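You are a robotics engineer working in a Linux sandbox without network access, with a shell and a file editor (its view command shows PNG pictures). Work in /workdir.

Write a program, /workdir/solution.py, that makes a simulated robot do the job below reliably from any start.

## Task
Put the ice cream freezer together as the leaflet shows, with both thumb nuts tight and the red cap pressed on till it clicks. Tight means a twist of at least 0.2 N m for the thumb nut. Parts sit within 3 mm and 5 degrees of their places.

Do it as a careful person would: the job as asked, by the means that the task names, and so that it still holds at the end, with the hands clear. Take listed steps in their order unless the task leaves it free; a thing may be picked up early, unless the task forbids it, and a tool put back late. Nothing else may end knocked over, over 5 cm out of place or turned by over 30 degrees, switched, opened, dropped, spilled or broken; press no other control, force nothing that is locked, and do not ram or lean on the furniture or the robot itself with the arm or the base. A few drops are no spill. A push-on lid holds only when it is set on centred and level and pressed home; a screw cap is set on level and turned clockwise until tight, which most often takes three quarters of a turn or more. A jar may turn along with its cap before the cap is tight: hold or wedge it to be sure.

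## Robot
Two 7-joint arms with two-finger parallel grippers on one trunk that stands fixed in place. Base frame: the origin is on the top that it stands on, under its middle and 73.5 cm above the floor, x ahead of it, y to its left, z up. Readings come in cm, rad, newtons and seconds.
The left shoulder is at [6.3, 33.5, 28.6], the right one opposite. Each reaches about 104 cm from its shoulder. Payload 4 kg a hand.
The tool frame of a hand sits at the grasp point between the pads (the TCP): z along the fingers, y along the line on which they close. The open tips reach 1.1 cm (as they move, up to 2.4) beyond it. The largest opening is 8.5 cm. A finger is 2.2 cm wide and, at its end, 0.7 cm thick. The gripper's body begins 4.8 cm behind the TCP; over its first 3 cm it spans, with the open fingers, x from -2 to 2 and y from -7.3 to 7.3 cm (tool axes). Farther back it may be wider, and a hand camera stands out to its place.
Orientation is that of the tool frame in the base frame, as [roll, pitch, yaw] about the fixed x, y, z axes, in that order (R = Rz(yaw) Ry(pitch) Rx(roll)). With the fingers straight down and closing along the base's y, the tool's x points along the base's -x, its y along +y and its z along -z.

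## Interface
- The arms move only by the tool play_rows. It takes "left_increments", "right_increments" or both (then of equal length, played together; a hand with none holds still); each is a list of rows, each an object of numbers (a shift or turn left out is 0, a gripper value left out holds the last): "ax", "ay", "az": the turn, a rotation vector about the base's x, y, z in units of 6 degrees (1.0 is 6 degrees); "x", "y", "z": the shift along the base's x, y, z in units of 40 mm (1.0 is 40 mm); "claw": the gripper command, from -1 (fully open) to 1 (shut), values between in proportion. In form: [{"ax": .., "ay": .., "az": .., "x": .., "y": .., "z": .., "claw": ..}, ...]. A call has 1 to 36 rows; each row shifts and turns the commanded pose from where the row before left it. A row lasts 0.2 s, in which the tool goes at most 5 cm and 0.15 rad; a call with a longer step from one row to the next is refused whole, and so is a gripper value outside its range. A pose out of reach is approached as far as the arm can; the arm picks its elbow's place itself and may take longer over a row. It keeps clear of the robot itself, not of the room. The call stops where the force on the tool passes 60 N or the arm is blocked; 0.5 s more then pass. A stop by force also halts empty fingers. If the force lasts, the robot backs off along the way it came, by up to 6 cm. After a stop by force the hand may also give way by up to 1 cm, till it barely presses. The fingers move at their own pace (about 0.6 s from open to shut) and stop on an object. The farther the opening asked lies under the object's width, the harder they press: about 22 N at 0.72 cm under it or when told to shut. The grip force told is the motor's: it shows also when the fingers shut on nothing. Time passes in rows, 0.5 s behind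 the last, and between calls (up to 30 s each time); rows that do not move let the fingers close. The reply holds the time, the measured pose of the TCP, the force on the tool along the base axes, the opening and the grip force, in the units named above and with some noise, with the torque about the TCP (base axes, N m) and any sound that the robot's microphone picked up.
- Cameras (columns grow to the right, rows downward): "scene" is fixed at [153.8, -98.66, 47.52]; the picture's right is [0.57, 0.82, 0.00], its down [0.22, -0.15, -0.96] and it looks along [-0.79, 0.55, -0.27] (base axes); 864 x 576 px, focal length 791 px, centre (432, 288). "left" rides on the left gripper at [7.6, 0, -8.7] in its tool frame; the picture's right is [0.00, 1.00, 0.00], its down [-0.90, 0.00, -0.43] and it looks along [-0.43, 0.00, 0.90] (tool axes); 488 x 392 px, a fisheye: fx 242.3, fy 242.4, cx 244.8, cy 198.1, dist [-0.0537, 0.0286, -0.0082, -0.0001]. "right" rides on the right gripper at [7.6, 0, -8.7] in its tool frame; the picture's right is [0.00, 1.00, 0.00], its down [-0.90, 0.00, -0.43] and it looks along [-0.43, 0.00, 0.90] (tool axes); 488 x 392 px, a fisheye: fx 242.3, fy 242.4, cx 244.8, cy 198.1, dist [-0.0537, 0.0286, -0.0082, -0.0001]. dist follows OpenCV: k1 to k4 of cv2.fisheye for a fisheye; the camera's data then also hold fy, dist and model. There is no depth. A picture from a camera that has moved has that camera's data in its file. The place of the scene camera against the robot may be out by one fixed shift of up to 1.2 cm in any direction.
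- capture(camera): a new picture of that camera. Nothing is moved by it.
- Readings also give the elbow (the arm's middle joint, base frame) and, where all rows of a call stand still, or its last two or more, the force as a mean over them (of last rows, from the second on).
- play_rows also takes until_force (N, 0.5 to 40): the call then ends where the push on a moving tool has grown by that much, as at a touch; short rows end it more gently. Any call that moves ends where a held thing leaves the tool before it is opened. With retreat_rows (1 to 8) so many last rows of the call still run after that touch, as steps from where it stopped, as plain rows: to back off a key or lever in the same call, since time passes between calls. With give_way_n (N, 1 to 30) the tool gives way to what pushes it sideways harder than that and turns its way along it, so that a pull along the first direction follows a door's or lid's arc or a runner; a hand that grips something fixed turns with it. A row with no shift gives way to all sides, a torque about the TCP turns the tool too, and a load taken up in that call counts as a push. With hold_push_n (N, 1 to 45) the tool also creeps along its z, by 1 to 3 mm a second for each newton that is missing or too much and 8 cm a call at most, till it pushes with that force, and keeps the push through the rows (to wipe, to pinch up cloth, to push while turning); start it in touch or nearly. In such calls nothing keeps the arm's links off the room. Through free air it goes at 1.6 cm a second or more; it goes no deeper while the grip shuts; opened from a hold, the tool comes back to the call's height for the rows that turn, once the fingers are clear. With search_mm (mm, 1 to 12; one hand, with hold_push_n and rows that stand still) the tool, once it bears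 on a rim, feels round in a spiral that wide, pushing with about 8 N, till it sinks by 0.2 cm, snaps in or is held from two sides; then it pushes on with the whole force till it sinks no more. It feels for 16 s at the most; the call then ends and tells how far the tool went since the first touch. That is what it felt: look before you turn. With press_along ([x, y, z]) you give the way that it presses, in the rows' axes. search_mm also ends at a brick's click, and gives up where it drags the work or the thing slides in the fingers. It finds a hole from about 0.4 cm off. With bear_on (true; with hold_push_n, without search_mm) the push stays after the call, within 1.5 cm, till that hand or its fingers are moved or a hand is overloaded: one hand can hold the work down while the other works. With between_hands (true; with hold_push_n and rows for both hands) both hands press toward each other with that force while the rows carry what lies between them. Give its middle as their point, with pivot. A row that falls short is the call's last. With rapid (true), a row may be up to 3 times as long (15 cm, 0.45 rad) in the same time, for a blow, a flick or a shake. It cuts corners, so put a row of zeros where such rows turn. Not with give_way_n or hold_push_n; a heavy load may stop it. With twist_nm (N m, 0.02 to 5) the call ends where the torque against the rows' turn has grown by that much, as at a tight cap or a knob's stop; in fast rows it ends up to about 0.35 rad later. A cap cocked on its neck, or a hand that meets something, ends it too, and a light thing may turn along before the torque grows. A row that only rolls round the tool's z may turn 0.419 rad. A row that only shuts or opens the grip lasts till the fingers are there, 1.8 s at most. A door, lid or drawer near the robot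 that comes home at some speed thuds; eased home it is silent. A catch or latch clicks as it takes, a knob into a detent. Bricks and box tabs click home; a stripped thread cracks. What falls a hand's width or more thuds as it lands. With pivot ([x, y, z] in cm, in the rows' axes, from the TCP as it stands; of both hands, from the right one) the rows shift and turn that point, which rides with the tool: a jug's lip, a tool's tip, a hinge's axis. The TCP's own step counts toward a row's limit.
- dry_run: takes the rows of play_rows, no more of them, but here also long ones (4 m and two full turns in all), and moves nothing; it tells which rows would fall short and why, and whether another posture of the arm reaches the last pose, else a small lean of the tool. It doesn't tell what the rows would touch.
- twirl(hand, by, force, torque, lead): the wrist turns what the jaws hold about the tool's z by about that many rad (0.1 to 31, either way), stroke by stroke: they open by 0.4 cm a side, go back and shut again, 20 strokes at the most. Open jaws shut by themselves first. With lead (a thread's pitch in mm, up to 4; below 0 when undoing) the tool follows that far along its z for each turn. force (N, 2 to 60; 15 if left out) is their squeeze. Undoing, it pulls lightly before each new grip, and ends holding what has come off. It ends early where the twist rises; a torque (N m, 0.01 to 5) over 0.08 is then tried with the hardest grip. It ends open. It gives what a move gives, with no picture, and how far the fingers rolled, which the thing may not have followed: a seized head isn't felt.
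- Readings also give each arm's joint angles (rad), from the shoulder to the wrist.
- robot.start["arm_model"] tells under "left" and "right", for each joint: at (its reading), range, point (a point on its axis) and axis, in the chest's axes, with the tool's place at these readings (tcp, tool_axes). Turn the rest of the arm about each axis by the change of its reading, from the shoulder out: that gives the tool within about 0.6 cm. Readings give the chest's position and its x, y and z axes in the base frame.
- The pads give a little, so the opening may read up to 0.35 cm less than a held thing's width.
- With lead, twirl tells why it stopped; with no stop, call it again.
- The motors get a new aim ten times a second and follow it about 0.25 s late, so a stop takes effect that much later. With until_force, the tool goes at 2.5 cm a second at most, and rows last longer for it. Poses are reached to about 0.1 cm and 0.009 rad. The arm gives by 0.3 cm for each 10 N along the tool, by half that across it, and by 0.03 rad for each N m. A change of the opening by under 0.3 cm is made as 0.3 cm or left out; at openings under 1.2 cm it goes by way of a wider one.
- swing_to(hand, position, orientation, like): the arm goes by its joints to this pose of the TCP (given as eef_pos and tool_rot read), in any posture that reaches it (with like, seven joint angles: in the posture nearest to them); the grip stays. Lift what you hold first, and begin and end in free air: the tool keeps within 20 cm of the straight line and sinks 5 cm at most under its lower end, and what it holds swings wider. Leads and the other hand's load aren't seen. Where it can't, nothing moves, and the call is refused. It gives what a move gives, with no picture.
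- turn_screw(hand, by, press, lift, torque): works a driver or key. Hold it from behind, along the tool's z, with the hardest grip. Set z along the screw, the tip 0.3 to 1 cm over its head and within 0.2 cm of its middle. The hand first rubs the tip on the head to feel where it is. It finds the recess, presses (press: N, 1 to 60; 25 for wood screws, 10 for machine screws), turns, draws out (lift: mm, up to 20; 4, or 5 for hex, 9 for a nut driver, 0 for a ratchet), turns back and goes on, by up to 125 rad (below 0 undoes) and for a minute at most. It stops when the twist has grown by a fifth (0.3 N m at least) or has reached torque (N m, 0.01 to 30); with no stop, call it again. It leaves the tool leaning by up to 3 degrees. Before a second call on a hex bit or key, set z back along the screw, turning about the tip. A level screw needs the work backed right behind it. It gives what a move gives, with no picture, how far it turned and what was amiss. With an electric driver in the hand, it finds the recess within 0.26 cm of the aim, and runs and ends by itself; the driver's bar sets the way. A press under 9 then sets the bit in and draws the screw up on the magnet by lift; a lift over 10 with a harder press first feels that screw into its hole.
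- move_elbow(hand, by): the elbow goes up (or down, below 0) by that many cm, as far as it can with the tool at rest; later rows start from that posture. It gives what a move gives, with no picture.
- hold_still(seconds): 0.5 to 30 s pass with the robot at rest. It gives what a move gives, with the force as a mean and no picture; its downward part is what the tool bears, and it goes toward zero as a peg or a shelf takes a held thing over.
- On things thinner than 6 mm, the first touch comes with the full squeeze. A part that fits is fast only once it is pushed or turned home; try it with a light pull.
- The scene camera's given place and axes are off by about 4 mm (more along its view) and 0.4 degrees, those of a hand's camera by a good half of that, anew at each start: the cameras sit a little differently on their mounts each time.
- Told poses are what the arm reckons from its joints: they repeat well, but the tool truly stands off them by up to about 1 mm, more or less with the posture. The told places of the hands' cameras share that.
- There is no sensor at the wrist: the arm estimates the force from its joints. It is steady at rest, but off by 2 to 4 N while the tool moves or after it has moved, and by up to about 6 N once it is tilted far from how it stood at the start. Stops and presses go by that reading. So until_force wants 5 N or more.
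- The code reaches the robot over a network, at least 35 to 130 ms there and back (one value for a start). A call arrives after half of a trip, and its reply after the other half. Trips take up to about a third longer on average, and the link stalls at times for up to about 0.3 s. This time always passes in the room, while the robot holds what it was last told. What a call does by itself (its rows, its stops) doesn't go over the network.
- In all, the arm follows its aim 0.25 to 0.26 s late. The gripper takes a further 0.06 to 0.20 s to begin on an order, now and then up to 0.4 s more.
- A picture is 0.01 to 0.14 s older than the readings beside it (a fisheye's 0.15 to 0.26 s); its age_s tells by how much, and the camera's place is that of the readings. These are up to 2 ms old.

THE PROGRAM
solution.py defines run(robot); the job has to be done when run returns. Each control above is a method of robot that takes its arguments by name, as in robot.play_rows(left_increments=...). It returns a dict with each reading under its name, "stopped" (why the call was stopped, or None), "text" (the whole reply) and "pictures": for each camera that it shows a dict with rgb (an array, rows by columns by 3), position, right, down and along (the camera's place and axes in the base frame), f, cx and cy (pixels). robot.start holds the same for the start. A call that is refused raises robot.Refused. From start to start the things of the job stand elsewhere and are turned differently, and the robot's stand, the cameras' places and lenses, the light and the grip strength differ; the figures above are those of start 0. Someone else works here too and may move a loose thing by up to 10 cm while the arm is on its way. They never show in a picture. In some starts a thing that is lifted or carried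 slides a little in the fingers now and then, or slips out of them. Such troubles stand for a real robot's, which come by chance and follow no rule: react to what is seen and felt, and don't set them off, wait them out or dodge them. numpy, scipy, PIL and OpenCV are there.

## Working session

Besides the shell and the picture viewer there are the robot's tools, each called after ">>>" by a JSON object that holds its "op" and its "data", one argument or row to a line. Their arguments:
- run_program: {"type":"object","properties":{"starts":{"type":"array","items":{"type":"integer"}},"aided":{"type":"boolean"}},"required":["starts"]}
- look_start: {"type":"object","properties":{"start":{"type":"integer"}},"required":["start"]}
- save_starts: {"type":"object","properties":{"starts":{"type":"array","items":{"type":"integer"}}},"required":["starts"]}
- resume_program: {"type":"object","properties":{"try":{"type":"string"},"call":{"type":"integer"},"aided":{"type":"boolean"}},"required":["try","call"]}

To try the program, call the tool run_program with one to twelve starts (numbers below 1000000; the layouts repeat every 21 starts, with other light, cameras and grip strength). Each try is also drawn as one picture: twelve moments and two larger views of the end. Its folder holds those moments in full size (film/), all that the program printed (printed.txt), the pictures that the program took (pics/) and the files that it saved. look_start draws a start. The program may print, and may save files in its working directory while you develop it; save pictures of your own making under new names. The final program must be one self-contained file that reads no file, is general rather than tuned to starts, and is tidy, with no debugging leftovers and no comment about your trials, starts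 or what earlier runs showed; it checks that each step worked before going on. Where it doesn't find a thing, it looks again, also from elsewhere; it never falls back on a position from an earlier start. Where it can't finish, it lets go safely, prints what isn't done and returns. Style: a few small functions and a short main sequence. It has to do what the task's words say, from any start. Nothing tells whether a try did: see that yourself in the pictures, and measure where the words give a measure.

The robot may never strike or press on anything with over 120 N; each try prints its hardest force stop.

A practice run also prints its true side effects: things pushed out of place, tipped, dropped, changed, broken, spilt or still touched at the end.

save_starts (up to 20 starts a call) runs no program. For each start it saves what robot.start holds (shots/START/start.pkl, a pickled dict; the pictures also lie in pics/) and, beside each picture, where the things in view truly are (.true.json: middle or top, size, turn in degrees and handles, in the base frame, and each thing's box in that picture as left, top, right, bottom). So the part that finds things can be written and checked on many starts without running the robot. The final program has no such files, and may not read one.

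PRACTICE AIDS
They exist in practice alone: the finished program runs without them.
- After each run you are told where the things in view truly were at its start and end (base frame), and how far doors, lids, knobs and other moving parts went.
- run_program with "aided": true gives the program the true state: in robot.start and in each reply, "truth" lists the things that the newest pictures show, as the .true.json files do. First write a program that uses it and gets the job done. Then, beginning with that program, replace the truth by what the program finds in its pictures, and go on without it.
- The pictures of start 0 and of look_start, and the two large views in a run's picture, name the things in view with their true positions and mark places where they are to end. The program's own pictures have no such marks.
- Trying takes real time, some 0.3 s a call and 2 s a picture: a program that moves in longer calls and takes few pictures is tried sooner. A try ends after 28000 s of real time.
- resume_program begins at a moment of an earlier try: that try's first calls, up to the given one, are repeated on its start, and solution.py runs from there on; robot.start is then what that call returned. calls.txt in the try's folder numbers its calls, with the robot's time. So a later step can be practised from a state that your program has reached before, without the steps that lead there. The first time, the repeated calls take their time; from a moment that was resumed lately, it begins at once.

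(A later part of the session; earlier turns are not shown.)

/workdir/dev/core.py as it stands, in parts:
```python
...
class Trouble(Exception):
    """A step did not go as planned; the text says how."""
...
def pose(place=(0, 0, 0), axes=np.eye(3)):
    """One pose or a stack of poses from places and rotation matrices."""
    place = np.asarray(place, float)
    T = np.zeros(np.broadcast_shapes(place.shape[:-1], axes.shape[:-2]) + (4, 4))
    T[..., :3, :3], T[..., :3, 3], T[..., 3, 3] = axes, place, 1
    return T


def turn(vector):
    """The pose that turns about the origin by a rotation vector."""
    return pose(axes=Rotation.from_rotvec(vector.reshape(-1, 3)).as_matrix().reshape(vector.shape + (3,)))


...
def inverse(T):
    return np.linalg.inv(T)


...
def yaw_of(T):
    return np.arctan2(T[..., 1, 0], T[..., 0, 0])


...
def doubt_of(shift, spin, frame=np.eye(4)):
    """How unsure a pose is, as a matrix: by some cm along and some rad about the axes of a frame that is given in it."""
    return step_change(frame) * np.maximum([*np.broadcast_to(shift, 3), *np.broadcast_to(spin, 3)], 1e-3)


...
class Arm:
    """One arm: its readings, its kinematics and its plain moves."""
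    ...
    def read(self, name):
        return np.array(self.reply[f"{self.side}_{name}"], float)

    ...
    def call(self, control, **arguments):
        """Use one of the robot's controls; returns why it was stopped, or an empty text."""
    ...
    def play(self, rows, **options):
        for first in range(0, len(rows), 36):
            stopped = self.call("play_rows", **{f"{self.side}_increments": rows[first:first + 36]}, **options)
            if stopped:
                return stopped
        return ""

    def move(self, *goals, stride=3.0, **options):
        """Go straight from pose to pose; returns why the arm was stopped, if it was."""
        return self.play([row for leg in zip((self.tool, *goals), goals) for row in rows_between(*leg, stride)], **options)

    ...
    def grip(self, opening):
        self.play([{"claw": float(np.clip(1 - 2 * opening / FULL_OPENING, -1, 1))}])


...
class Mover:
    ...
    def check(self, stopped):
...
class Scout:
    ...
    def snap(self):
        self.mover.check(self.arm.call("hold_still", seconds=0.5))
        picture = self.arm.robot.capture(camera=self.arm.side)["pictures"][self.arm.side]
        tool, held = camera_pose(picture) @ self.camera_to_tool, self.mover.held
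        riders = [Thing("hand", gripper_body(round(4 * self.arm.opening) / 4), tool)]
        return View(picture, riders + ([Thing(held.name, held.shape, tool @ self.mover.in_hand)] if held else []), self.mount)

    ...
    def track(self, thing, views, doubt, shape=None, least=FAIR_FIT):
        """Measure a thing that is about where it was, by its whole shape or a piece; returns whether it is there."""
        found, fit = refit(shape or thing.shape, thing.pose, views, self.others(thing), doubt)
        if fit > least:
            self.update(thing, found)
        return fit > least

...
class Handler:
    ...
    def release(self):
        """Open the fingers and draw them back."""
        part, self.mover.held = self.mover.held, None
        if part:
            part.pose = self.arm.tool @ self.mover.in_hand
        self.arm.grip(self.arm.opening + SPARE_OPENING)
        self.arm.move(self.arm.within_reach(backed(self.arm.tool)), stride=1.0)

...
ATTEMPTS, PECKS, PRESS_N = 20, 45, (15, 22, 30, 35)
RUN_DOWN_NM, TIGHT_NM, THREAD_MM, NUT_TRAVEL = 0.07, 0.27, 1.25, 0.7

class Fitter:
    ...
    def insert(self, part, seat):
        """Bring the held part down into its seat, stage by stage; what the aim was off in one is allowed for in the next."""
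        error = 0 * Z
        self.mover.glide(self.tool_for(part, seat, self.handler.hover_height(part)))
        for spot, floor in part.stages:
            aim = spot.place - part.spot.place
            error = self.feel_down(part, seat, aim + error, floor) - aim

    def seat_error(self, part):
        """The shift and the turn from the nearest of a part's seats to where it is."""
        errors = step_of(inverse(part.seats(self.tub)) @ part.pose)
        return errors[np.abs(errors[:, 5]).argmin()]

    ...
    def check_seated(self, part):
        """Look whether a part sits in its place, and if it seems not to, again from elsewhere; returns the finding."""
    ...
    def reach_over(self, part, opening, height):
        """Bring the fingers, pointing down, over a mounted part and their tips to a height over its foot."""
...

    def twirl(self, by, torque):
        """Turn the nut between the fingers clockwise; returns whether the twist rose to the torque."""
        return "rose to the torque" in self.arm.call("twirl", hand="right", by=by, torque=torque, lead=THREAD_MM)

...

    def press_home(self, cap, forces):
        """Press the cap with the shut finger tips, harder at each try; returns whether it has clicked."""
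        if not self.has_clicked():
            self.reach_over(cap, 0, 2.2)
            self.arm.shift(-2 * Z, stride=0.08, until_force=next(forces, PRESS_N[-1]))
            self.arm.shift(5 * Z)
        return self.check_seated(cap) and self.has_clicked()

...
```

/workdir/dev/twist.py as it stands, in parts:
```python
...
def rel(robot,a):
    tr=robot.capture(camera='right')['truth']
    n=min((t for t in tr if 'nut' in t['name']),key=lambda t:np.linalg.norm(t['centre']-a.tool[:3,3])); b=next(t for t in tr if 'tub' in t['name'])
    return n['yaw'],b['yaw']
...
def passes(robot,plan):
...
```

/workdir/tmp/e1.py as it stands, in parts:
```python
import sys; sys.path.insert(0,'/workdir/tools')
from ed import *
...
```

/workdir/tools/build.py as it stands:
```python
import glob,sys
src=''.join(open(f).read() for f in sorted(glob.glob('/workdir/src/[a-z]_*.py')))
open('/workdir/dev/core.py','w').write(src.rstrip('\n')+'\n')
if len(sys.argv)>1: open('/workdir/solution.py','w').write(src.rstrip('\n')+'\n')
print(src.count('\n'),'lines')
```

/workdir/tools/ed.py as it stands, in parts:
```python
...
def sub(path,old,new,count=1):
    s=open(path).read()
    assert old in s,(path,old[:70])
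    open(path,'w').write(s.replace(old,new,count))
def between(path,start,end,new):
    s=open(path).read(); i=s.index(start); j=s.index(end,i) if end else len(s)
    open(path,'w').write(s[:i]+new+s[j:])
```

>>> {"op": "resume_program", "data": {
  "try": "038_start42",
  "call": 368,
  "aided": true
}}

```text
start 42: the program ran to its end; ended at 1042 s after 30 calls; force stops 0; side effects: none; picture: runs/052_start42/film.png
truly, at the start (base frame, cm): pine freezer tub middle [51.0, -17.0, 10.0], turned 0.0 degrees; cream can middle [31.0, -12.5, 7.3], turned 179.0 degrees; dasher middle [19.3, -13.5, 10.3], turned 28.0 degrees; can lid middle [19.0, -30.6, 2.4], turned -67.0 degrees; top bridge middle [75.2, -21.8, 2.3], turned -21.0 degrees; freezer crank middle [89.8, -37.0, 1.6], turned 66.0 degrees; thumb nut middle [37.9, -37.4, 2.0], turned -167.0 degrees; thumb nut middle [79.1, -37.0, 2.0], turned -47.0 degrees; crank cap middle [33.2, -28.8, 2.1], turned -40.0 degrees; leaflet middle [64.3, 14.0, 13.3], turned -12.0 degrees; blue pastry board middle [51.0, -21.0, 0.6], turned 0.0 degrees; green cutting board middle [51.0, -11.5, -14.5], turned 0.0 degrees
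truly, at the end (base frame, cm): pine freezer tub middle [44.0, -26.8, 10.0], turned -98.0 degrees; cream can middle [44.0, -26.9, 8.7], turned 29.0 degrees; dasher middle [44.0, -26.9, 12.1], turned -95.0 degrees; can lid middle [44.0, -26.9, 15.2], turned -83.0 degrees; top bridge middle [43.9, -26.8, 17.5], turned -98.0 degrees; freezer crank middle [89.9, -37.0, 1.5], turned 66.0 degrees; thumb nut middle [45.4, -16.9, 18.1], turned 82.0 degrees; thumb nut middle [79.1, -37.0, 2.0], turned -47.0 degrees; crank cap middle [33.2, -28.8, 2.1], turned -40.0 degrees; blue pastry board middle [51.0, -21.0, 0.6], turned 0.0 degrees; mill crank middle [43.0, 45.9, 39.7], turned to 0.0 degrees (shut 0.0, open 360.0); green cutting board middle [51.0, -11.5, -14.5], turned 0.0 degrees; hand coffee mill middle [43.0, 52.0, 26.5], turned -90.0 degrees; grounds drawer middle [40.8, 52.0, 19.8], slid to -0.0 (shut 0.0, open 8.0); leaflet middle [64.3, 14.0, 13.3], turned -12.0 degrees
truly, parts that move: mill crank turns from 0 (shut) to 360 (open) degrees: 0 at the start, 0 to 0 on the way, 0 at the end; grounds drawer slides from 0 (shut) to 80 (open) mm: -0 at the start, -0 to -0 on the way, -0 at the end
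start (-166.0, -1.0) -2.14
back [2.0] q7 0.934 w 2.75 40.1 nut 195.0 tub -1.0 []
roll [45, 1.5] 0.29 w 2.64 39.7 nut 186.0 tub -21.0 []
roll [45, 1.5] 0.24 w 2.75 39.8 nut 184.0 tub -49.0 []
roll [45, 1.5] 0.13 w 2.64 39.3 nut 183.0 tub -62.0 []
roll [45, 1.5] -0.05 w 0.0 27.3 nut 179.0 tub -81.0 []
back [2.0] q7 1.354 w 0.0 28.8 nut 180.0 tub -98.0 []
roll [45, 5] -0.25 w 0.0 29.5 nut 180.0 tub -98.0 []
roll [45, 5] -0.08 w 0.0 29.1 nut 180.0 tub -98.0 []
roll [45, 5] -0.21 w 0.0 29.0 nut 180.0 tub -98.0 []
roll [45, 5] 0.05 w 0.0 29.0 nut 180.0 tub -98.0 []
twirl [1.5, 0.4, 40] the jaws are shut, and hold nothing['fingers rolled: 0.0', 'strokes: 0'] w 0.0 29.3 nut 180.0 tub -98.0 []
twirl [1.5, 0.4, 40] the jaws are shut, and hold nothing['fingers rolled: 0.0', 'strokes: 0'] w 0.0 29.2 nut 180.0 tub -98.0 []
```

```bash
cd /workdir; cat >> dev/twist.py <<'E'
def sliding(robot,n=36,deg=1.5):
    a=Arm(robot,'right'); a.grip(0); a.play([{'az':-0.25}]*16); print(rel(robot,a)); T=[];F=[]
    for k in range(n):
        a.grip(0); a.play([{'az':-deg/6}]*2); t,f=a.read('wrist_torque')[2],a.read('contact_force'); w=a.opening; a.grip(4.0); a.call('hold_still',seconds=0.5)
        T.append(t-a.read('wrist_torque')[2]); F.append(np.linalg.norm((f-a.read('contact_force'))[:2]))
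        if k%6==5: r=rel(robot,a); print(np.array(T[-6:]),np.mean(T[-6:]).round(2),np.mean(F[-6:]).round(1),w,(r[0]-r[1])%360,r[1])
E
cat > solution.py <<'E'
import sys; sys.path.insert(0,'/workdir/dev')
import twist
def run(robot): twist.sliding(robot)
E
ls -d runs/*_start30 runs/*_start0| tail -8 | tr '\n' ' '; python dev/nuts.py '0[23][12789]_start30'; python dev/nuts.py '0[23]*_start0'; grep -n twirl runs/03[12]_start0/calls.txt | head -6
```

```text
runs/020_start30 runs/021_start30 runs/022_start30 runs/023_start30 runs/024_start30 runs/025_start30 runs/028_start0 runs/034_start0 /034_0   9 end 334 tub   0 run 321 0.40/1,0.02/2*           |  20 end 201 tub  -3 run 345 0.40/1,0.14/2*          grep: runs/03[12]_start0/calls.txt: No such file or directory
```

>>> {"op": "resume_program", "data": {
  "try": "038_start42",
  "call": 368,
  "aided": true
}}

```text
start 42: the program ran to its end; ended at 1151 s after 153 calls; force stops 0; side effects: none; picture: runs/053_start42/film.png
truly, at the start (base frame, cm): pine freezer tub middle [51.0, -17.0, 10.0], turned 0.0 degrees; cream can middle [31.0, -12.5, 7.3], turned 179.0 degrees; dasher middle [19.3, -13.5, 10.3], turned 28.0 degrees; can lid middle [19.0, -30.6, 2.4], turned -67.0 degrees; top bridge middle [75.2, -21.8, 2.3], turned -21.0 degrees; freezer crank middle [89.8, -37.0, 1.6], turned 66.0 degrees; thumb nut middle [37.9, -37.4, 2.0], turned -167.0 degrees; thumb nut middle [79.1, -37.0, 2.0], turned -47.0 degrees; crank cap middle [33.2, -28.8, 2.1], turned -40.0 degrees; leaflet middle [64.3, 14.0, 13.3], turned -12.0 degrees; blue pastry board middle [51.0, -21.0, 0.6], turned 0.0 degrees; green cutting board middle [51.0, -11.5, -14.5], turned 0.0 degrees
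truly, at the end (base frame, cm): pine freezer tub middle [51.4, -22.8, 10.0], turned -48.0 degrees; cream can middle [51.4, -22.8, 8.7], turned 79.0 degrees; dasher middle [51.5, -22.9, 12.1], turned -46.0 degrees; can lid middle [51.4, -22.8, 15.2], turned -33.0 degrees; top bridge middle [51.4, -22.9, 17.5], turned -48.0 degrees; freezer crank middle [90.0, -36.9, 1.7], turned 67.0 degrees; thumb nut middle [44.8, -15.5, 18.1], turned 134.0 degrees; thumb nut middle [79.1, -37.0, 2.0], turned -47.0 degrees; crank cap middle [33.2, -28.8, 2.1], turned -40.0 degrees; blue pastry board middle [51.0, -21.0, 0.6], turned 0.0 degrees; mill crank middle [43.0, 45.9, 39.7], turned to 0.0 degrees (shut 0.0, open 360.0); green cutting board middle [51.0, -11.5, -14.5], turned 0.0 degrees; hand coffee mill middle [43.0, 52.0, 26.5], turned -90.0 degrees; grounds drawer middle [40.8, 52.0, 19.8], slid to -0.0 (shut 0.0, open 8.0); leaflet middle [64.3, 14.0, 13.3], turned -12.0 degrees
truly, parts that move: mill crank turns from 0 (shut) to 360 (open) degrees: 0 at the start, 0 to 0 on the way, 0 at the end; grounds drawer slides from 0 (shut) to 80 (open) mm: -0 at the start, -0 to -0 on the way, -0 at the end
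(173.0, -13.0)
[0.29 0.36 0.42 0.25 0.44 0.44] 0.37 2.9 2.64 183.0 -26.0
[0.39 0.43 0.35 0.53 0.29 0.43] 0.4 2.2 2.72 182.0 -36.0
[ 0.47  0.39  0.05  0.   -0.08  0.02] 0.14 1.6 0.0 182.0 -39.0
[ 0.06  0.   -0.01  0.04  0.08 -0.12] 0.01 1.7 0.0 182.0 -46.0
[ 0.04  0.03 -0.08 -0.01  0.01  0.  ] -0.0 1.0 0.0 182.0 -48.0
[ 0.   -0.01  0.01 -0.07 -0.01 -0.03] -0.02 0.2 0.0 182.0 -48.0
```

```bash
cd /workdir; grep -n twirl runs/034_start0/calls.txt | head -12; cat > solution.py <<'E'
import sys; sys.path.insert(0,'/workdir/dev')
import twist
def run(robot): twist.passes(robot,[('back',1.0)]+[('roll',6,1.5)]*22)
E
```

```text
364:364 833.0 s twirl
365:365 892.4 s twirl
366:366 944.7 s twirl
367:367 950.2 s twirl
368:368 962.0 s twirl
441:441 1159.6 s twirl
442:442 1222.7 s twirl
443:443 1275.4 s twirl
444:444 1280.9 s twirl
445:445 1292.8 s twirl
```

>>> {"op": "resume_program", "data": {
  "try": "034_start0",
  "call": 368,
  "aided": true
}}

```text
start 0: the program ran to its end; ended at 1002 s after 50 calls; force stops 0; side effects: none; picture: runs/054_start0/film.png
truly, at the start (base frame, cm): pine freezer tub middle [51.0, -17.0, 10.0], turned 0.0 degrees; cream can middle [31.0, -12.5, 7.3], turned 179.0 degrees; dasher middle [19.3, -13.5, 10.3], turned 28.0 degrees; can lid middle [19.0, -30.6, 2.4], turned -67.0 degrees; top bridge middle [75.2, -21.8, 2.3], turned -21.0 degrees; freezer crank middle [89.8, -37.0, 1.6], turned 66.0 degrees; thumb nut middle [37.9, -37.4, 2.0], turned -167.0 degrees; thumb nut middle [79.1, -37.0, 2.0], turned -47.0 degrees; crank cap middle [33.2, -28.8, 2.1], turned -40.0 degrees; leaflet middle [64.3, 14.0, 13.3], turned -12.0 degrees; blue pastry board middle [51.0, -21.0, 0.6], turned 0.0 degrees
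truly, at the end (base frame, cm): pine freezer tub middle [51.0, -16.7, 10.0], turned -2.0 degrees; cream can middle [51.0, -16.8, 8.7], turned 125.0 degrees; dasher middle [51.1, -16.9, 12.1], turned -2.0 degrees; can lid middle [51.0, -16.8, 15.2], turned -36.0 degrees; top bridge middle [51.1, -16.8, 17.5], turned -2.0 degrees; freezer crank middle [89.9, -37.0, 1.5], turned 65.0 degrees; thumb nut middle [37.9, -37.4, 2.0], turned -167.0 degrees; thumb nut middle [60.9, -17.1, 18.1], turned -32.0 degrees; crank cap middle [33.2, -28.8, 2.1], turned -40.0 degrees; blue pastry board middle [51.0, -21.0, 0.6], turned 0.0 degrees; mill crank middle [43.0, 45.9, 39.7], turned to 0.0 degrees (shut 0.0, open 360.0); leaflet middle [64.3, 14.0, 13.3], turned -12.0 degrees; green cutting board middle [51.0, -11.5, -14.5], turned 0.0 degrees; hand coffee mill middle [43.0, 52.0, 26.5], turned -90.0 degrees
truly, parts that move: mill crank turns from 0 (shut) to 360 (open) degrees: 0 at the start, 0 to 0 on the way, 0 at the end; grounds drawer slides from 0 (shut) to 80 (open) mm: -0 at the start, -0 to -0 on the way, -0 at the end
start (-26.0, 0.0) -2.084
back [1.0] q7 0.421 w 2.65 22.1 nut 334.0 tub 0.0 []
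roll [6, 1.5] 0.3 w 2.69 22.1 nut 333.0 tub -1.0 []
roll [6, 1.5] 0.41 w 2.75 21.1 nut 333.0 tub -1.0 []
roll [6, 1.5] 0.35 w 2.79 21.8 nut 332.0 tub -1.0 []
roll [6, 1.5] 0.12 w 2.79 21.7 nut 333.0 tub -2.0 []
roll [6, 1.5] 0.28 w 2.75 21.8 nut 332.0 tub -1.0 []
roll [6, 1.5] 0.11 w 2.72 21.7 nut 332.0 tub -1.0 []
roll [6, 1.5] -0.01 w 2.65 21.6 nut 332.0 tub -1.0 []
roll [6, 1.5] 0.3 w 2.58 21.8 nut 332.0 tub -2.0 []
roll [6, 1.5] 0.27 w 2.69 21.7 nut 332.0 tub -2.0 []
roll [6, 1.5] 0.27 w 2.75 21.3 nut 331.0 tub -2.0 []
roll [6, 1.5] 0.24 w 2.79 21.6 nut 331.0 tub -2.0 []
roll [6, 1.5] 0.28 w 2.79 21.8 nut 330.0 tub -1.0 []
roll [6, 1.5] 0.21 w 2.75 22.1 nut 330.0 tub -1.0 []
roll [6, 1.5] -0.05 w 2.69 21.7 nut 330.0 tub -1.0 []
roll [6, 1.5] 0.14 w 2.58 21.9 nut 330.0 tub -1.0 []
roll [6, 1.5] 0.31 w 2.65 21.6 nut 331.0 tub -3.0 []
roll [6, 1.5] 0.29 w 2.72 22.0 nut 331.0 tub -3.0 []
roll [6, 1.5] 0.29 w 2.75 22.3 nut 329.0 tub -2.0 []
roll [6, 1.5] 0.33 w 2.79 21.7 nut 329.0 tub -2.0 []
roll [6, 1.5] 0.23 w 2.79 21.6 nut 329.0 tub -2.0 []
roll [6, 1.5] 0.11 w 2.75 21.7 nut 329.0 tub -2.0 []
roll [6, 1.5] 0.16 w 2.69 21.7 nut 330.0 tub -2.0 []
```

```bash
cd /workdir; cat tools/ed.py; cat > /tmp/e.py <<'E'
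import sys; sys.path.insert(0,'/workdir/tools')
from ed import *
between(h,'    def twirl(self, by, torque):','    def press_home(','''    def run_down(self):
        """Spin the nut between the fingers clockwise; returns whether it has come to bear."""
        options = {"hand": "right", "by": 15, "torque": RUN_DOWN_NM, "lead": THREAD_MM}
        return any("rose to the torque" in self.arm.call("twirl", **options) for _ in range(4))

    def stroke(self):
        """Grip the nut and turn it a little; returns the twist, which is the torque that goes as the fingers open."""
        self.arm.grip(0)
        self.mover.check(self.arm.move(self.arm.tool @ turn(STROKE * Z)))
        loaded = self.arm.read("wrist_torque")[2]
        self.arm.grip(NUT_OPENING)
        return loaded - self.arm.read("wrist_torque")[2]

    def wring(self, nut):
        """Twist the nut as hard as the fingers can, or till the tub begins to turn along; returns the greatest twist."""
        start, twists, tubs = self.arm.tool @ turn(self.arm.read("joint angles")[6] * Z), [], []
        about_nut = doubt_of(0.15 * (X + Y), STROKE / 2 * Z, pose(nut.spot.point[:3]))
        for step in list(range(10)) * 4:
            self.mover.check(self.arm.move(start @ turn(step * STROKE * Z)))
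            if not self.scout.track(self.tub, [self.scout.snap()], about_nut, least=0.3):
                raise Trouble("the tub was lost from sight")
            tubs.append(self.tub.pose)
            if yaw_of(inverse(tubs[-1]) @ tubs[0]) > 0.06:
                break
            twists.append(self.stroke())
        return max(twists)

    def tighten(self, nut):
        """Run a nut down its stud and twist it fast; returns whether it is down and tight."""
        self.reach_over(nut, NUT_OPENING, 0.45)
        tight = self.run_down() and self.wring(nut) > TIGHT_NM
        self.handler.release()
        return self.check_seated(nut) and tight and self.seat_error(nut)[2] < 0.3 - NUT_TRAVEL

''')
sub(h,'RUN_DOWN_NM, TIGHT_NM, THREAD_MM, NUT_TRAVEL = 0.07, 0.27, 1.25, 0.7','''RUN_DOWN_NM, TIGHT_NM, THREAD_MM, NUT_TRAVEL, NUT_OPENING = 0.07, 0.25, 1.25, 0.7, 4.0
STROKE = np.pi / 40  # ten strokes pass one of a nut's eight flats''')
E
python /tmp/e.py; python tools/build.py; grep -n "tighten" runs/038_start{42,45,55,58}/log.txt | head -12; grep -n -A3 "> tighten" runs/034_start0/log.txt | head -5 | cut -c1-140
```

```text
a,b,c,d,e,f,g,h=['/workdir/src/'+n for n in ('a_geometry.py','b_parts.py','c_vision.py','d_arm.py','e_cell.py','f_scout.py','g_hand.py','h_job.py')]
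def sub(path,old,new,count=1):
    s=open(path).read()
    assert old in s,(path,old[:70])
    open(path,'w').write(s.replace(old,new,count))
def between(path,start,end,new):
    s=open(path).read(); i=s.index(start); j=s.index(end,i) if end else len(s)
    open(path,'w').write(s[:i]+new+s[j:])
1509 lines
runs/038_start42/log.txt:158:[ 763.3  904 #352]   > tighten first thumb nut
runs/038_start42/log.txt:188:[1115.4 1173 #430]   > tighten second thumb nut
runs/038_start45/log.txt:339:[1551.6 1642 #706]   > tighten first thumb nut
runs/038_start45/log.txt:451:[2109.9 2085 #901]   > tighten second thumb nut
runs/038_start45/log.txt:464:[2342.4 2257 #932]   > tighten second thumb nut
runs/038_start55/log.txt:142:[ 695.9  840 #319]   > tighten first thumb nut
runs/038_start55/log.txt:173:[1024.8 1052 #393]   > tighten second thumb nut
runs/038_start58/log.txt:165:[ 840.0  978 #377]   > tighten first thumb nut
runs/038_start58/log.txt:193:[1143.0 1205 #441]   > tighten second thumb nut
153:[ 751.5  775 #352]   > tighten first thumb nut
154-[ 766.8  781 #359]    lower short [-0.02  0.08  0.01] F [ 0.4 -0.6  0. ]
155-[ 771.4  827 #364]       ~ twirl ['fingers rolled: 14.992', 'strokes: 6'] 
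156-[ 833.0  865 #365]       ~ twirl ['fingers rolled: 13.265', 'strokes: 5'] 
--
```

```bash
cd /workdir; ls; wc -l src/*.py; cat src/d_arm.py
```

```text
data
dev
pics
runs
shots
solution.py
src
start0
tmp
tools
  265 src/a_geometry.py
  130 src/b_parts.py
  299 src/c_vision.py
  129 src/d_arm.py
  179 src/e_cell.py
  128 src/f_scout.py
  162 src/g_hand.py
  217 src/h_job.py
 1509 total
# ---------------------------------------------------------------- the arm

UPPER_ARM, FOREARM, HAND_LENGTH = 42.08, 31.43, 30.95
JOINT_MARGIN = np.array([0.1, 0.1, 0.1, 0.06, 0.1, 0.08, 0.2])


def rows_between(start, goal, stride):
    """The rows of a straight move, each at most a stride long."""
    shift, spin = (goal - start)[:3, 3], step_of(goal @ inverse(start))[3:]
    count = int(max(np.linalg.norm(shift) / stride, np.linalg.norm(spin) / 0.1)) + 1
    values = np.concatenate([shift / 4, np.degrees(spin) / 6]) / count
    return [dict(zip(("x", "y", "z", "ax", "ay", "az"), values.tolist()))] * count


class Arm:
    """One arm: its readings, its kinematics and its plain moves."""

    def __init__(self, robot, side):
        self.robot, self.side, self.reply, self.sounds = robot, side, robot.start, []
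        model = robot.start["arm_model"][side]
        chest = pose(robot.start["chest position"], np.transpose(robot.start["chest axes"]))
        self.zero, self.limits = np.array(model["at"]), np.array(model["range"])
        self.pivots, self.axes = apply(chest, np.array(model["point"])), unit(model["axis"]) @ chest[:3, :3].T
        self.home = chest @ pose(model["tcp"], Rotation.from_matrix(np.transpose(model["tool_axes"])).as_matrix())
        self.shoulder = np.append(self.pivots[0, :2], self.pivots[1, 2])

    def read(self, name):
        return np.array(self.reply[f"{self.side}_{name}"], float)

    @property
    def tool(self):
        return pose(self.read("eef_pos"), Rotation.from_euler("xyz", self.read("tool_rot")).as_matrix())

    @property
    def opening(self):
        return float(self.read("grip_width"))

    def tool_at(self, joints):
        T = np.eye(4)
        for pivot, axis, angle in zip(self.pivots, self.axes, (joints - self.zero).T):
            T = T @ pose(pivot) @ turn(np.multiply.outer(angle, axis)) @ pose(-pivot)
        return T @ self.home

    def posture(self, tools):
        """The joint angles, with the elbow up, that reach tool poses."""
        x, y, z = np.moveaxis(tools[..., :3, 3] - HAND_LENGTH * tools[..., :3, 2] - self.shoulder, -1, 0)
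        out, pan = np.hypot(x, y), np.arctan2(y, x)
        elbow = np.arccos(np.clip((out ** 2 + z ** 2 - UPPER_ARM ** 2 - FOREARM ** 2) / (2 * UPPER_ARM * FOREARM), -1, 1))
        lift = np.arctan2(out, z) - np.arctan2(FOREARM * np.sin(elbow), UPPER_ARM + FOREARM * np.cos(elbow))
        M = turn(-np.multiply.outer(lift + elbow, Y)) @ turn(-np.multiply.outer(pan, Z)) @ tools
        side = np.where(M[..., 0, 2] < -0.5 * np.abs(M[..., 1, 2]), -1, 1)
        roll = -np.arctan2(side * M[..., 1, 2], side * M[..., 0, 2])
        spin = np.arctan2(side * M[..., 2, 1], side * M[..., 2, 0])
        return np.stack([pan, lift, 0 * pan, elbow, roll, side * tilt_of(M), spin], -1)

    def keeps_posture(self, path):
        """Whether the joints stay near those postures along a straight move, in which they move as little as they can."""
        postures = self.posture(path)
        joints = self.read("joint angles") if np.allclose(path[0], self.tool) else postures[0]
        for tool, posture in zip(path[1:], postures[1:]):
            nudged = self.tool_at(joints + 1e-4 * np.eye(8, 7, -1))
            steps = step_of(inverse(nudged[0]) @ np.array([*nudged[1:], tool]))
            joints = joints + 1e-4 * np.linalg.pinv(steps[:7].T) @ steps[7]
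            if np.abs(joints - posture).max() > 0.8 or (joints != joints.clip(*self.limits.T)).any():
                return False
        return True

    def strain(self, tools):
        """How awkward tool poses are for the arm: 0 at ease, infinite out of reach."""
        joints = self.posture(tools)
        room = np.minimum(joints - self.limits[:, 0], self.limits[:, 1] - joints) - JOINT_MARGIN
        room[..., 3] = np.minimum(room[..., 3], joints[..., 3] - 0.3)
        locked_wrist = np.exp(-(joints[..., 5] / 0.3) ** 2)
        cost = np.exp(-np.abs(room) / 0.2).sum(-1) + 2 * locked_wrist + joints ** 2 @ [0.3, 0, 0, 0, 0.1, 0, 0.04]
        return np.where((room > 0).all(-1), cost, np.inf)

    def within_reach(self, tool):
        """The pose, leaned about the finger tips no more than the arm needs to get there."""
        tips, axis = tool @ pose(2 * Z), unit(np.cross(tool[:3, 3] - self.shoulder, Z))
        tools = pose(tips[:3, 3]) @ turn(np.outer(np.arange(0, 0.25, 0.005), axis)) @ pose(-tips[:3, 3]) @ tool
        return tools[np.isfinite(self.strain(tools)).argmax()]

    def call(self, control, **arguments):
        """Use one of the robot's controls; returns why it was stopped, or an empty text."""
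        try:
            self.reply = getattr(self.robot, control)(**arguments)
        except self.robot.Refused as refusal:
            raise Trouble(f"{control} was refused: {refusal}") from refusal
        self.sounds += [row for row in self.reply["text"].splitlines() if "heard" in row]
        return self.reply["stopped"] or ""

    def play(self, rows, **options):
        for first in range(0, len(rows), 36):
            stopped = self.call("play_rows", **{f"{self.side}_increments": rows[first:first + 36]}, **options)
            if stopped:
                return stopped
        return ""

    def move(self, *goals, stride=3.0, **options):
        """Go straight from pose to pose; returns why the arm was stopped, if it was."""
        return self.play([row for leg in zip((self.tool, *goals), goals) for row in rows_between(*leg, stride)], **options)

    def settle(self, goal):
        """Go to a near pose and make up for what the arm falls short of it."""
        for _ in range(4):
            error = np.abs(step_of(inverse(self.tool) @ goal))
            if error[:3].max() > 0.02 or error[3:].max() > 0.002:
                self.move(goal, stride=1.0)

    def shift(self, by, **options):
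        return self.move(pose(by) @ self.tool, **options)

    def swing(self, joints):
        """Go to a posture by the joints, or, where the robot will not, in rows along the same way."""
        way = self.tool_at(np.linspace(self.read("joint angles"), joints, 20)[1:])
        try:
            return self.call("swing_to", hand=self.side, position=way[-1, :3, 3].tolist(), like=joints.tolist(),
                             orientation=Rotation.from_matrix(way[-1, :3, :3]).as_euler("xyz").tolist())
        except Trouble:
            return self.move(*way)

    def raise_elbow(self):
        """Bring the elbow back up if it has swung aside."""
        return self.call("move_elbow", hand=self.side, by=40) if abs(self.read("joint angles")[2]) > 0.25 else ""

    def grip(self, opening):
        self.play([{"claw": float(np.clip(1 - 2 * opening / FULL_OPENING, -1, 1))}])
```

```bash
cd /workdir; cat src/h_job.py
```

```text
# ---------------------------------------------------------------- the job

ATTEMPTS, PECKS, PRESS_N = 20, 45, (15, 22, 30, 35)
RUN_DOWN_NM, TIGHT_NM, THREAD_MM, NUT_TRAVEL, NUT_OPENING = 0.07, 0.25, 1.25, 0.7, 4.0
STROKE = np.pi / 40  # ten strokes pass one of a nut's eight flats


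class Fitter:
    """Mounts the parts on the tub."""

    def __init__(self, robot):
        self.arm, self.spare_arm = Arm(robot, "right"), Arm(robot, "left")
        self.tub, self.parts = freezer()
        self.mover = Mover(self.arm, Thing("board", BOARD), [self.tub, *self.parts])
        self.scout = Scout(self.mover, self.tub)
        self.handler = Handler(self.mover, self.scout)

    def park_spare_arm(self):
        arm = self.spare_arm
        arm.shift((46 - arm.tool[2, 3]) * Z)
        arm.move(pose((40, 24, 46), arm.tool[:3, :3]))

    def tool_for(self, part, seat, height, offset=0 * Z):
        """The tool pose that holds a part over one of its seats."""
        return pose(height * Z + offset) @ part.seats(self.tub)[seat] @ inverse(self.mover.in_hand)

    def height_of(self, part):
        """How far the held part is over its seat."""
        return (self.arm.tool @ self.mover.in_hand)[2, 3] - self.tub.pose[2, 3] - part.height

    def sight(self, part, seat):
        """From both sides of its seat, measure the held part and what it goes onto."""
        hover, views = self.tool_for(part, seat, self.handler.hover_height(part)), []
        self.mover.travel(hover)
        obstacles, far = self.mover.obstacles(), 2.5 + part.shape.corners[:, 1].max()
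        for side in BOTH:
            asides = hover @ pose(np.outer((far, 0.6 * far), side * Y))
            self.mover.glide(next((aside for aside in asides if self.mover.is_straight(hover, aside, obstacles)), hover))
            views.append(self.scout.snap())
        self.scout.gauge_load(views)
        self.scout.track_tub(views)
        for spot, _ in part.stages:
            self.scout.track(spot.thing, views, doubt_of(0.1 * (X + Y), 0), spot.edges, least=0.3)

    def feel_down(self, part, seat, offset, floor):
        """Lower the held part to a height over its seat; where it catches, lift it a little and try it just beside.

        Returns the offset from the seat with which it got there.
        """
        centre, caught_at, tries, height = offset, np.inf, 0, self.height_of(part)
        self.arm.settle(self.tool_for(part, seat, height, offset))
        while tries <= PECKS:
            way = [self.tool_for(part, seat, each, offset) for each in (height, floor - 0.5)]
            self.handler.lower(pose((height - self.height_of(part)) * Z) @ self.arm.tool, *way)
            if self.height_of(part) > floor + part.slack:
                self.scout.gauge_load([self.scout.snap()])
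            reached = self.height_of(part)
            if reached < floor + part.slack:
                return offset
            centre, caught_at, tries = (offset, reached, 1) if reached < caught_at - 0.45 else (centre, caught_at, tries + 1)
            aside = (0.1 + 0.006 * tries) * np.sqrt(0.755 * tries % 1) * np.array([1.15 * np.cos(3.58 * tries), np.sin(3.58 * tries), 0])
            offset, height = centre + self.arm.tool[:3, :3] @ aside * (X + Y), reached + 0.45
        raise Trouble("it would not go into its place")

    def insert(self, part, seat):
        """Bring the held part down into its seat, stage by stage; what the aim was off in one is allowed for in the next."""
        error = 0 * Z
        self.mover.glide(self.tool_for(part, seat, self.handler.hover_height(part)))
        for spot, floor in part.stages:
            aim = spot.place - part.spot.place
            error = self.feel_down(part, seat, aim + error, floor) - aim

    def seat_error(self, part):
        """The shift and the turn from the nearest of a part's seats to where it is."""
        errors = step_of(inverse(part.seats(self.tub)) @ part.pose)
        return errors[np.abs(errors[:, 5]).argmin()]

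    def lies_in_seat(self, part):
        error, travel = self.seat_error(part), NUT_TRAVEL * (part.shape is NUT)
        askew = np.linalg.norm(error[3:5]) > 0.12 or len(part.yaws) == 2 and abs(error[5]) > 0.08
        return np.linalg.norm(error[:2]) < 0.4 and -0.3 - travel < error[2] < 0.3 and not askew

    def check_seated(self, part):
        """Look whether a part sits in its place, and if it seems not to, again from elsewhere; returns the finding."""
        for _ in range(2):
            views = self.scout.views_of(part.pose[:3, 3] * (X + Y) + 22.5 * Z, 17, [None] * 2, part)
            self.scout.track_tub(views)
            if self.scout.track(part, views, doubt_of(0.15, (0.01, 0.01, 0.03)), least=0.35) and self.lies_in_seat(part):
                return True
        part.mounted = False
        return False

    def put_on(self, part, shunned):
        """One try to mount a part; one that lies badly is only brought to a better place. Returns whether it is on."""
        self.scout.locate(part)
        part.mounted = self.lies_in_seat(part)
        if part.mounted:
            return True
        grasp, mounts = self.handler.choose_grasp(part, shunned)
        shunned.append(part.pose @ part.grasps[grasp])
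        self.handler.pick(part, grasp)
        seat = self.handler.choose_seat(part, inverse(self.mover.in_hand), self.arm.opening, self.mover.obstacles())
        if not mounts or seat is None:
            self.handler.set_down()
            return False
        self.sight(part, seat)
        self.insert(part, seat)
        self.handler.release()
        part.mounted, part.pose[2, 3] = True, self.tub.pose[2, 3] + part.height
        return self.check_seated(part)

    def reach_over(self, part, opening, height):
        """Bring the fingers, pointing down, over a mounted part and their tips to a height over its foot."""
        self.arm.grip(opening)
        x, y, _ = part.seats(self.tub)[0, :3, 3]
        tools = pose((x, y, part.pose[2, 3] + height + tip_reach(opening))) @ turn(around(24)[:, None] * Z) @ DOWN
        tools, obstacles = np.array([self.arm.within_reach(tool) for tool in tools]), self.mover.obstacles(part)
        costs = self.arm.strain(tools) + np.abs(self.arm.posture(tools)[:, 6])
        tool = next((tools[k] for k, in cheapest(costs) if obstacles.gap(self.mover.hand(), tools[k]) > 0.2), None)
        if tool is None:
            raise Trouble("it cannot be reached")
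        above = self.arm.within_reach(pose(4 * Z) @ tool)
        self.mover.travel(above)
        self.arm.settle(above)
        self.handler.lower(tool)
        self.arm.settle(pose((tool[0, 3], tool[1, 3], self.arm.tool[2, 3]), tool[:3, :3]))

    def run_down(self):
        """Spin the nut between the fingers clockwise; returns whether it has come to bear."""
        options = {"hand": "right", "by": 15, "torque": RUN_DOWN_NM, "lead": THREAD_MM}
        return any("rose to the torque" in self.arm.call("twirl", **options) for _ in range(4))

    def stroke(self):
        """Grip the nut and turn it a little; returns the twist, which is the torque that goes as the fingers open."""
        self.arm.grip(0)
        self.mover.check(self.arm.move(self.arm.tool @ turn(STROKE * Z)))
        loaded = self.arm.read("wrist_torque")[2]
        self.arm.grip(NUT_OPENING)
        return loaded - self.arm.read("wrist_torque")[2]

    def wring(self, nut):
        """Twist the nut as hard as the fingers can, or till the tub begins to turn along; returns the greatest twist."""
        start, twists, tubs = self.arm.tool @ turn(self.arm.read("joint angles")[6] * Z), [], []
        about_nut = doubt_of(0.15 * (X + Y), STROKE / 2 * Z, pose(nut.spot.point[:3]))
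        for step in list(range(10)) * 4:
            self.mover.check(self.arm.move(start @ turn(step * STROKE * Z)))
            if not self.scout.track(self.tub, [self.scout.snap()], about_nut, least=0.3):
                raise Trouble("the tub was lost from sight")
            tubs.append(self.tub.pose)
            if yaw_of(inverse(tubs[-1]) @ tubs[0]) > 0.06:
                break
            twists.append(self.stroke())
        return max(twists)

    def tighten(self, nut):
        """Run a nut down its stud and twist it fast; returns whether it is down and tight."""
        self.reach_over(nut, NUT_OPENING, 0.45)
        tight = self.run_down() and self.wring(nut) > TIGHT_NM
        self.handler.release()
        return self.check_seated(nut) and tight and self.seat_error(nut)[2] < 0.3 - NUT_TRAVEL

    def press_home(self, cap, forces):
        """Press the cap with the shut finger tips, harder at each try; returns whether it has clicked."""
        if not self.has_clicked():
            self.reach_over(cap, 0, 2.2)
            self.arm.shift(-2 * Z, stride=0.08, until_force=next(forces, PRESS_N[-1]))
            self.arm.shift(5 * Z)
        return self.check_seated(cap) and self.has_clicked()

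    def has_clicked(self):
        return any("snap" in sound for sound in self.arm.sounds)

    def fasten(self, part, forces):
        """Tighten a nut or press the cap home; the other parts need nothing. Returns whether it is fast."""
        if part.shape is NUT:
            return self.tighten(part)
        return part.shape is not CAP or self.press_home(part, forces)

    def fit(self, part):
        """Put a part on and fasten it, trying again from whatever state a mishap leaves."""
        shunned, forces, troubled = [], iter(PRESS_N), False
        self.arm.sounds.clear()
        for _ in range(ATTEMPTS):
            try:
                if troubled:
                    self.handler.get_clear()
                troubled = False
                on = self.check_seated(part) if part.mounted else self.put_on(part, shunned)
                if on and self.fasten(part, forces):
                    return
            except Trouble as trouble:
                print(f"{part.name}: {trouble}; trying again")
                troubled = True
        raise Failure(f"all tries with the {part.name} went wrong")

    def withdraw(self):
        """Leave the hand empty and clear of everything."""
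        try:
            self.handler.get_clear()
        except Trouble:
            self.arm.shift(-self.arm.tool[2, 3] * Z, stride=0.3, until_force=TOUCH_N)
            self.handler.release()


def run(robot):
    fitter = Fitter(robot)
    to_do = list(fitter.parts)
    try:
        fitter.park_spare_arm()
        fitter.scout.survey()
        while to_do:
            fitter.fit(to_do[0])
            to_do.pop(0)
        print("The freezer is put together.")
    except (Failure, Trouble) as reason:
        print(f"Stopped, as {reason}. Not fitted: {', '.join(part.name for part in to_do)}.")
    fitter.withdraw()
```

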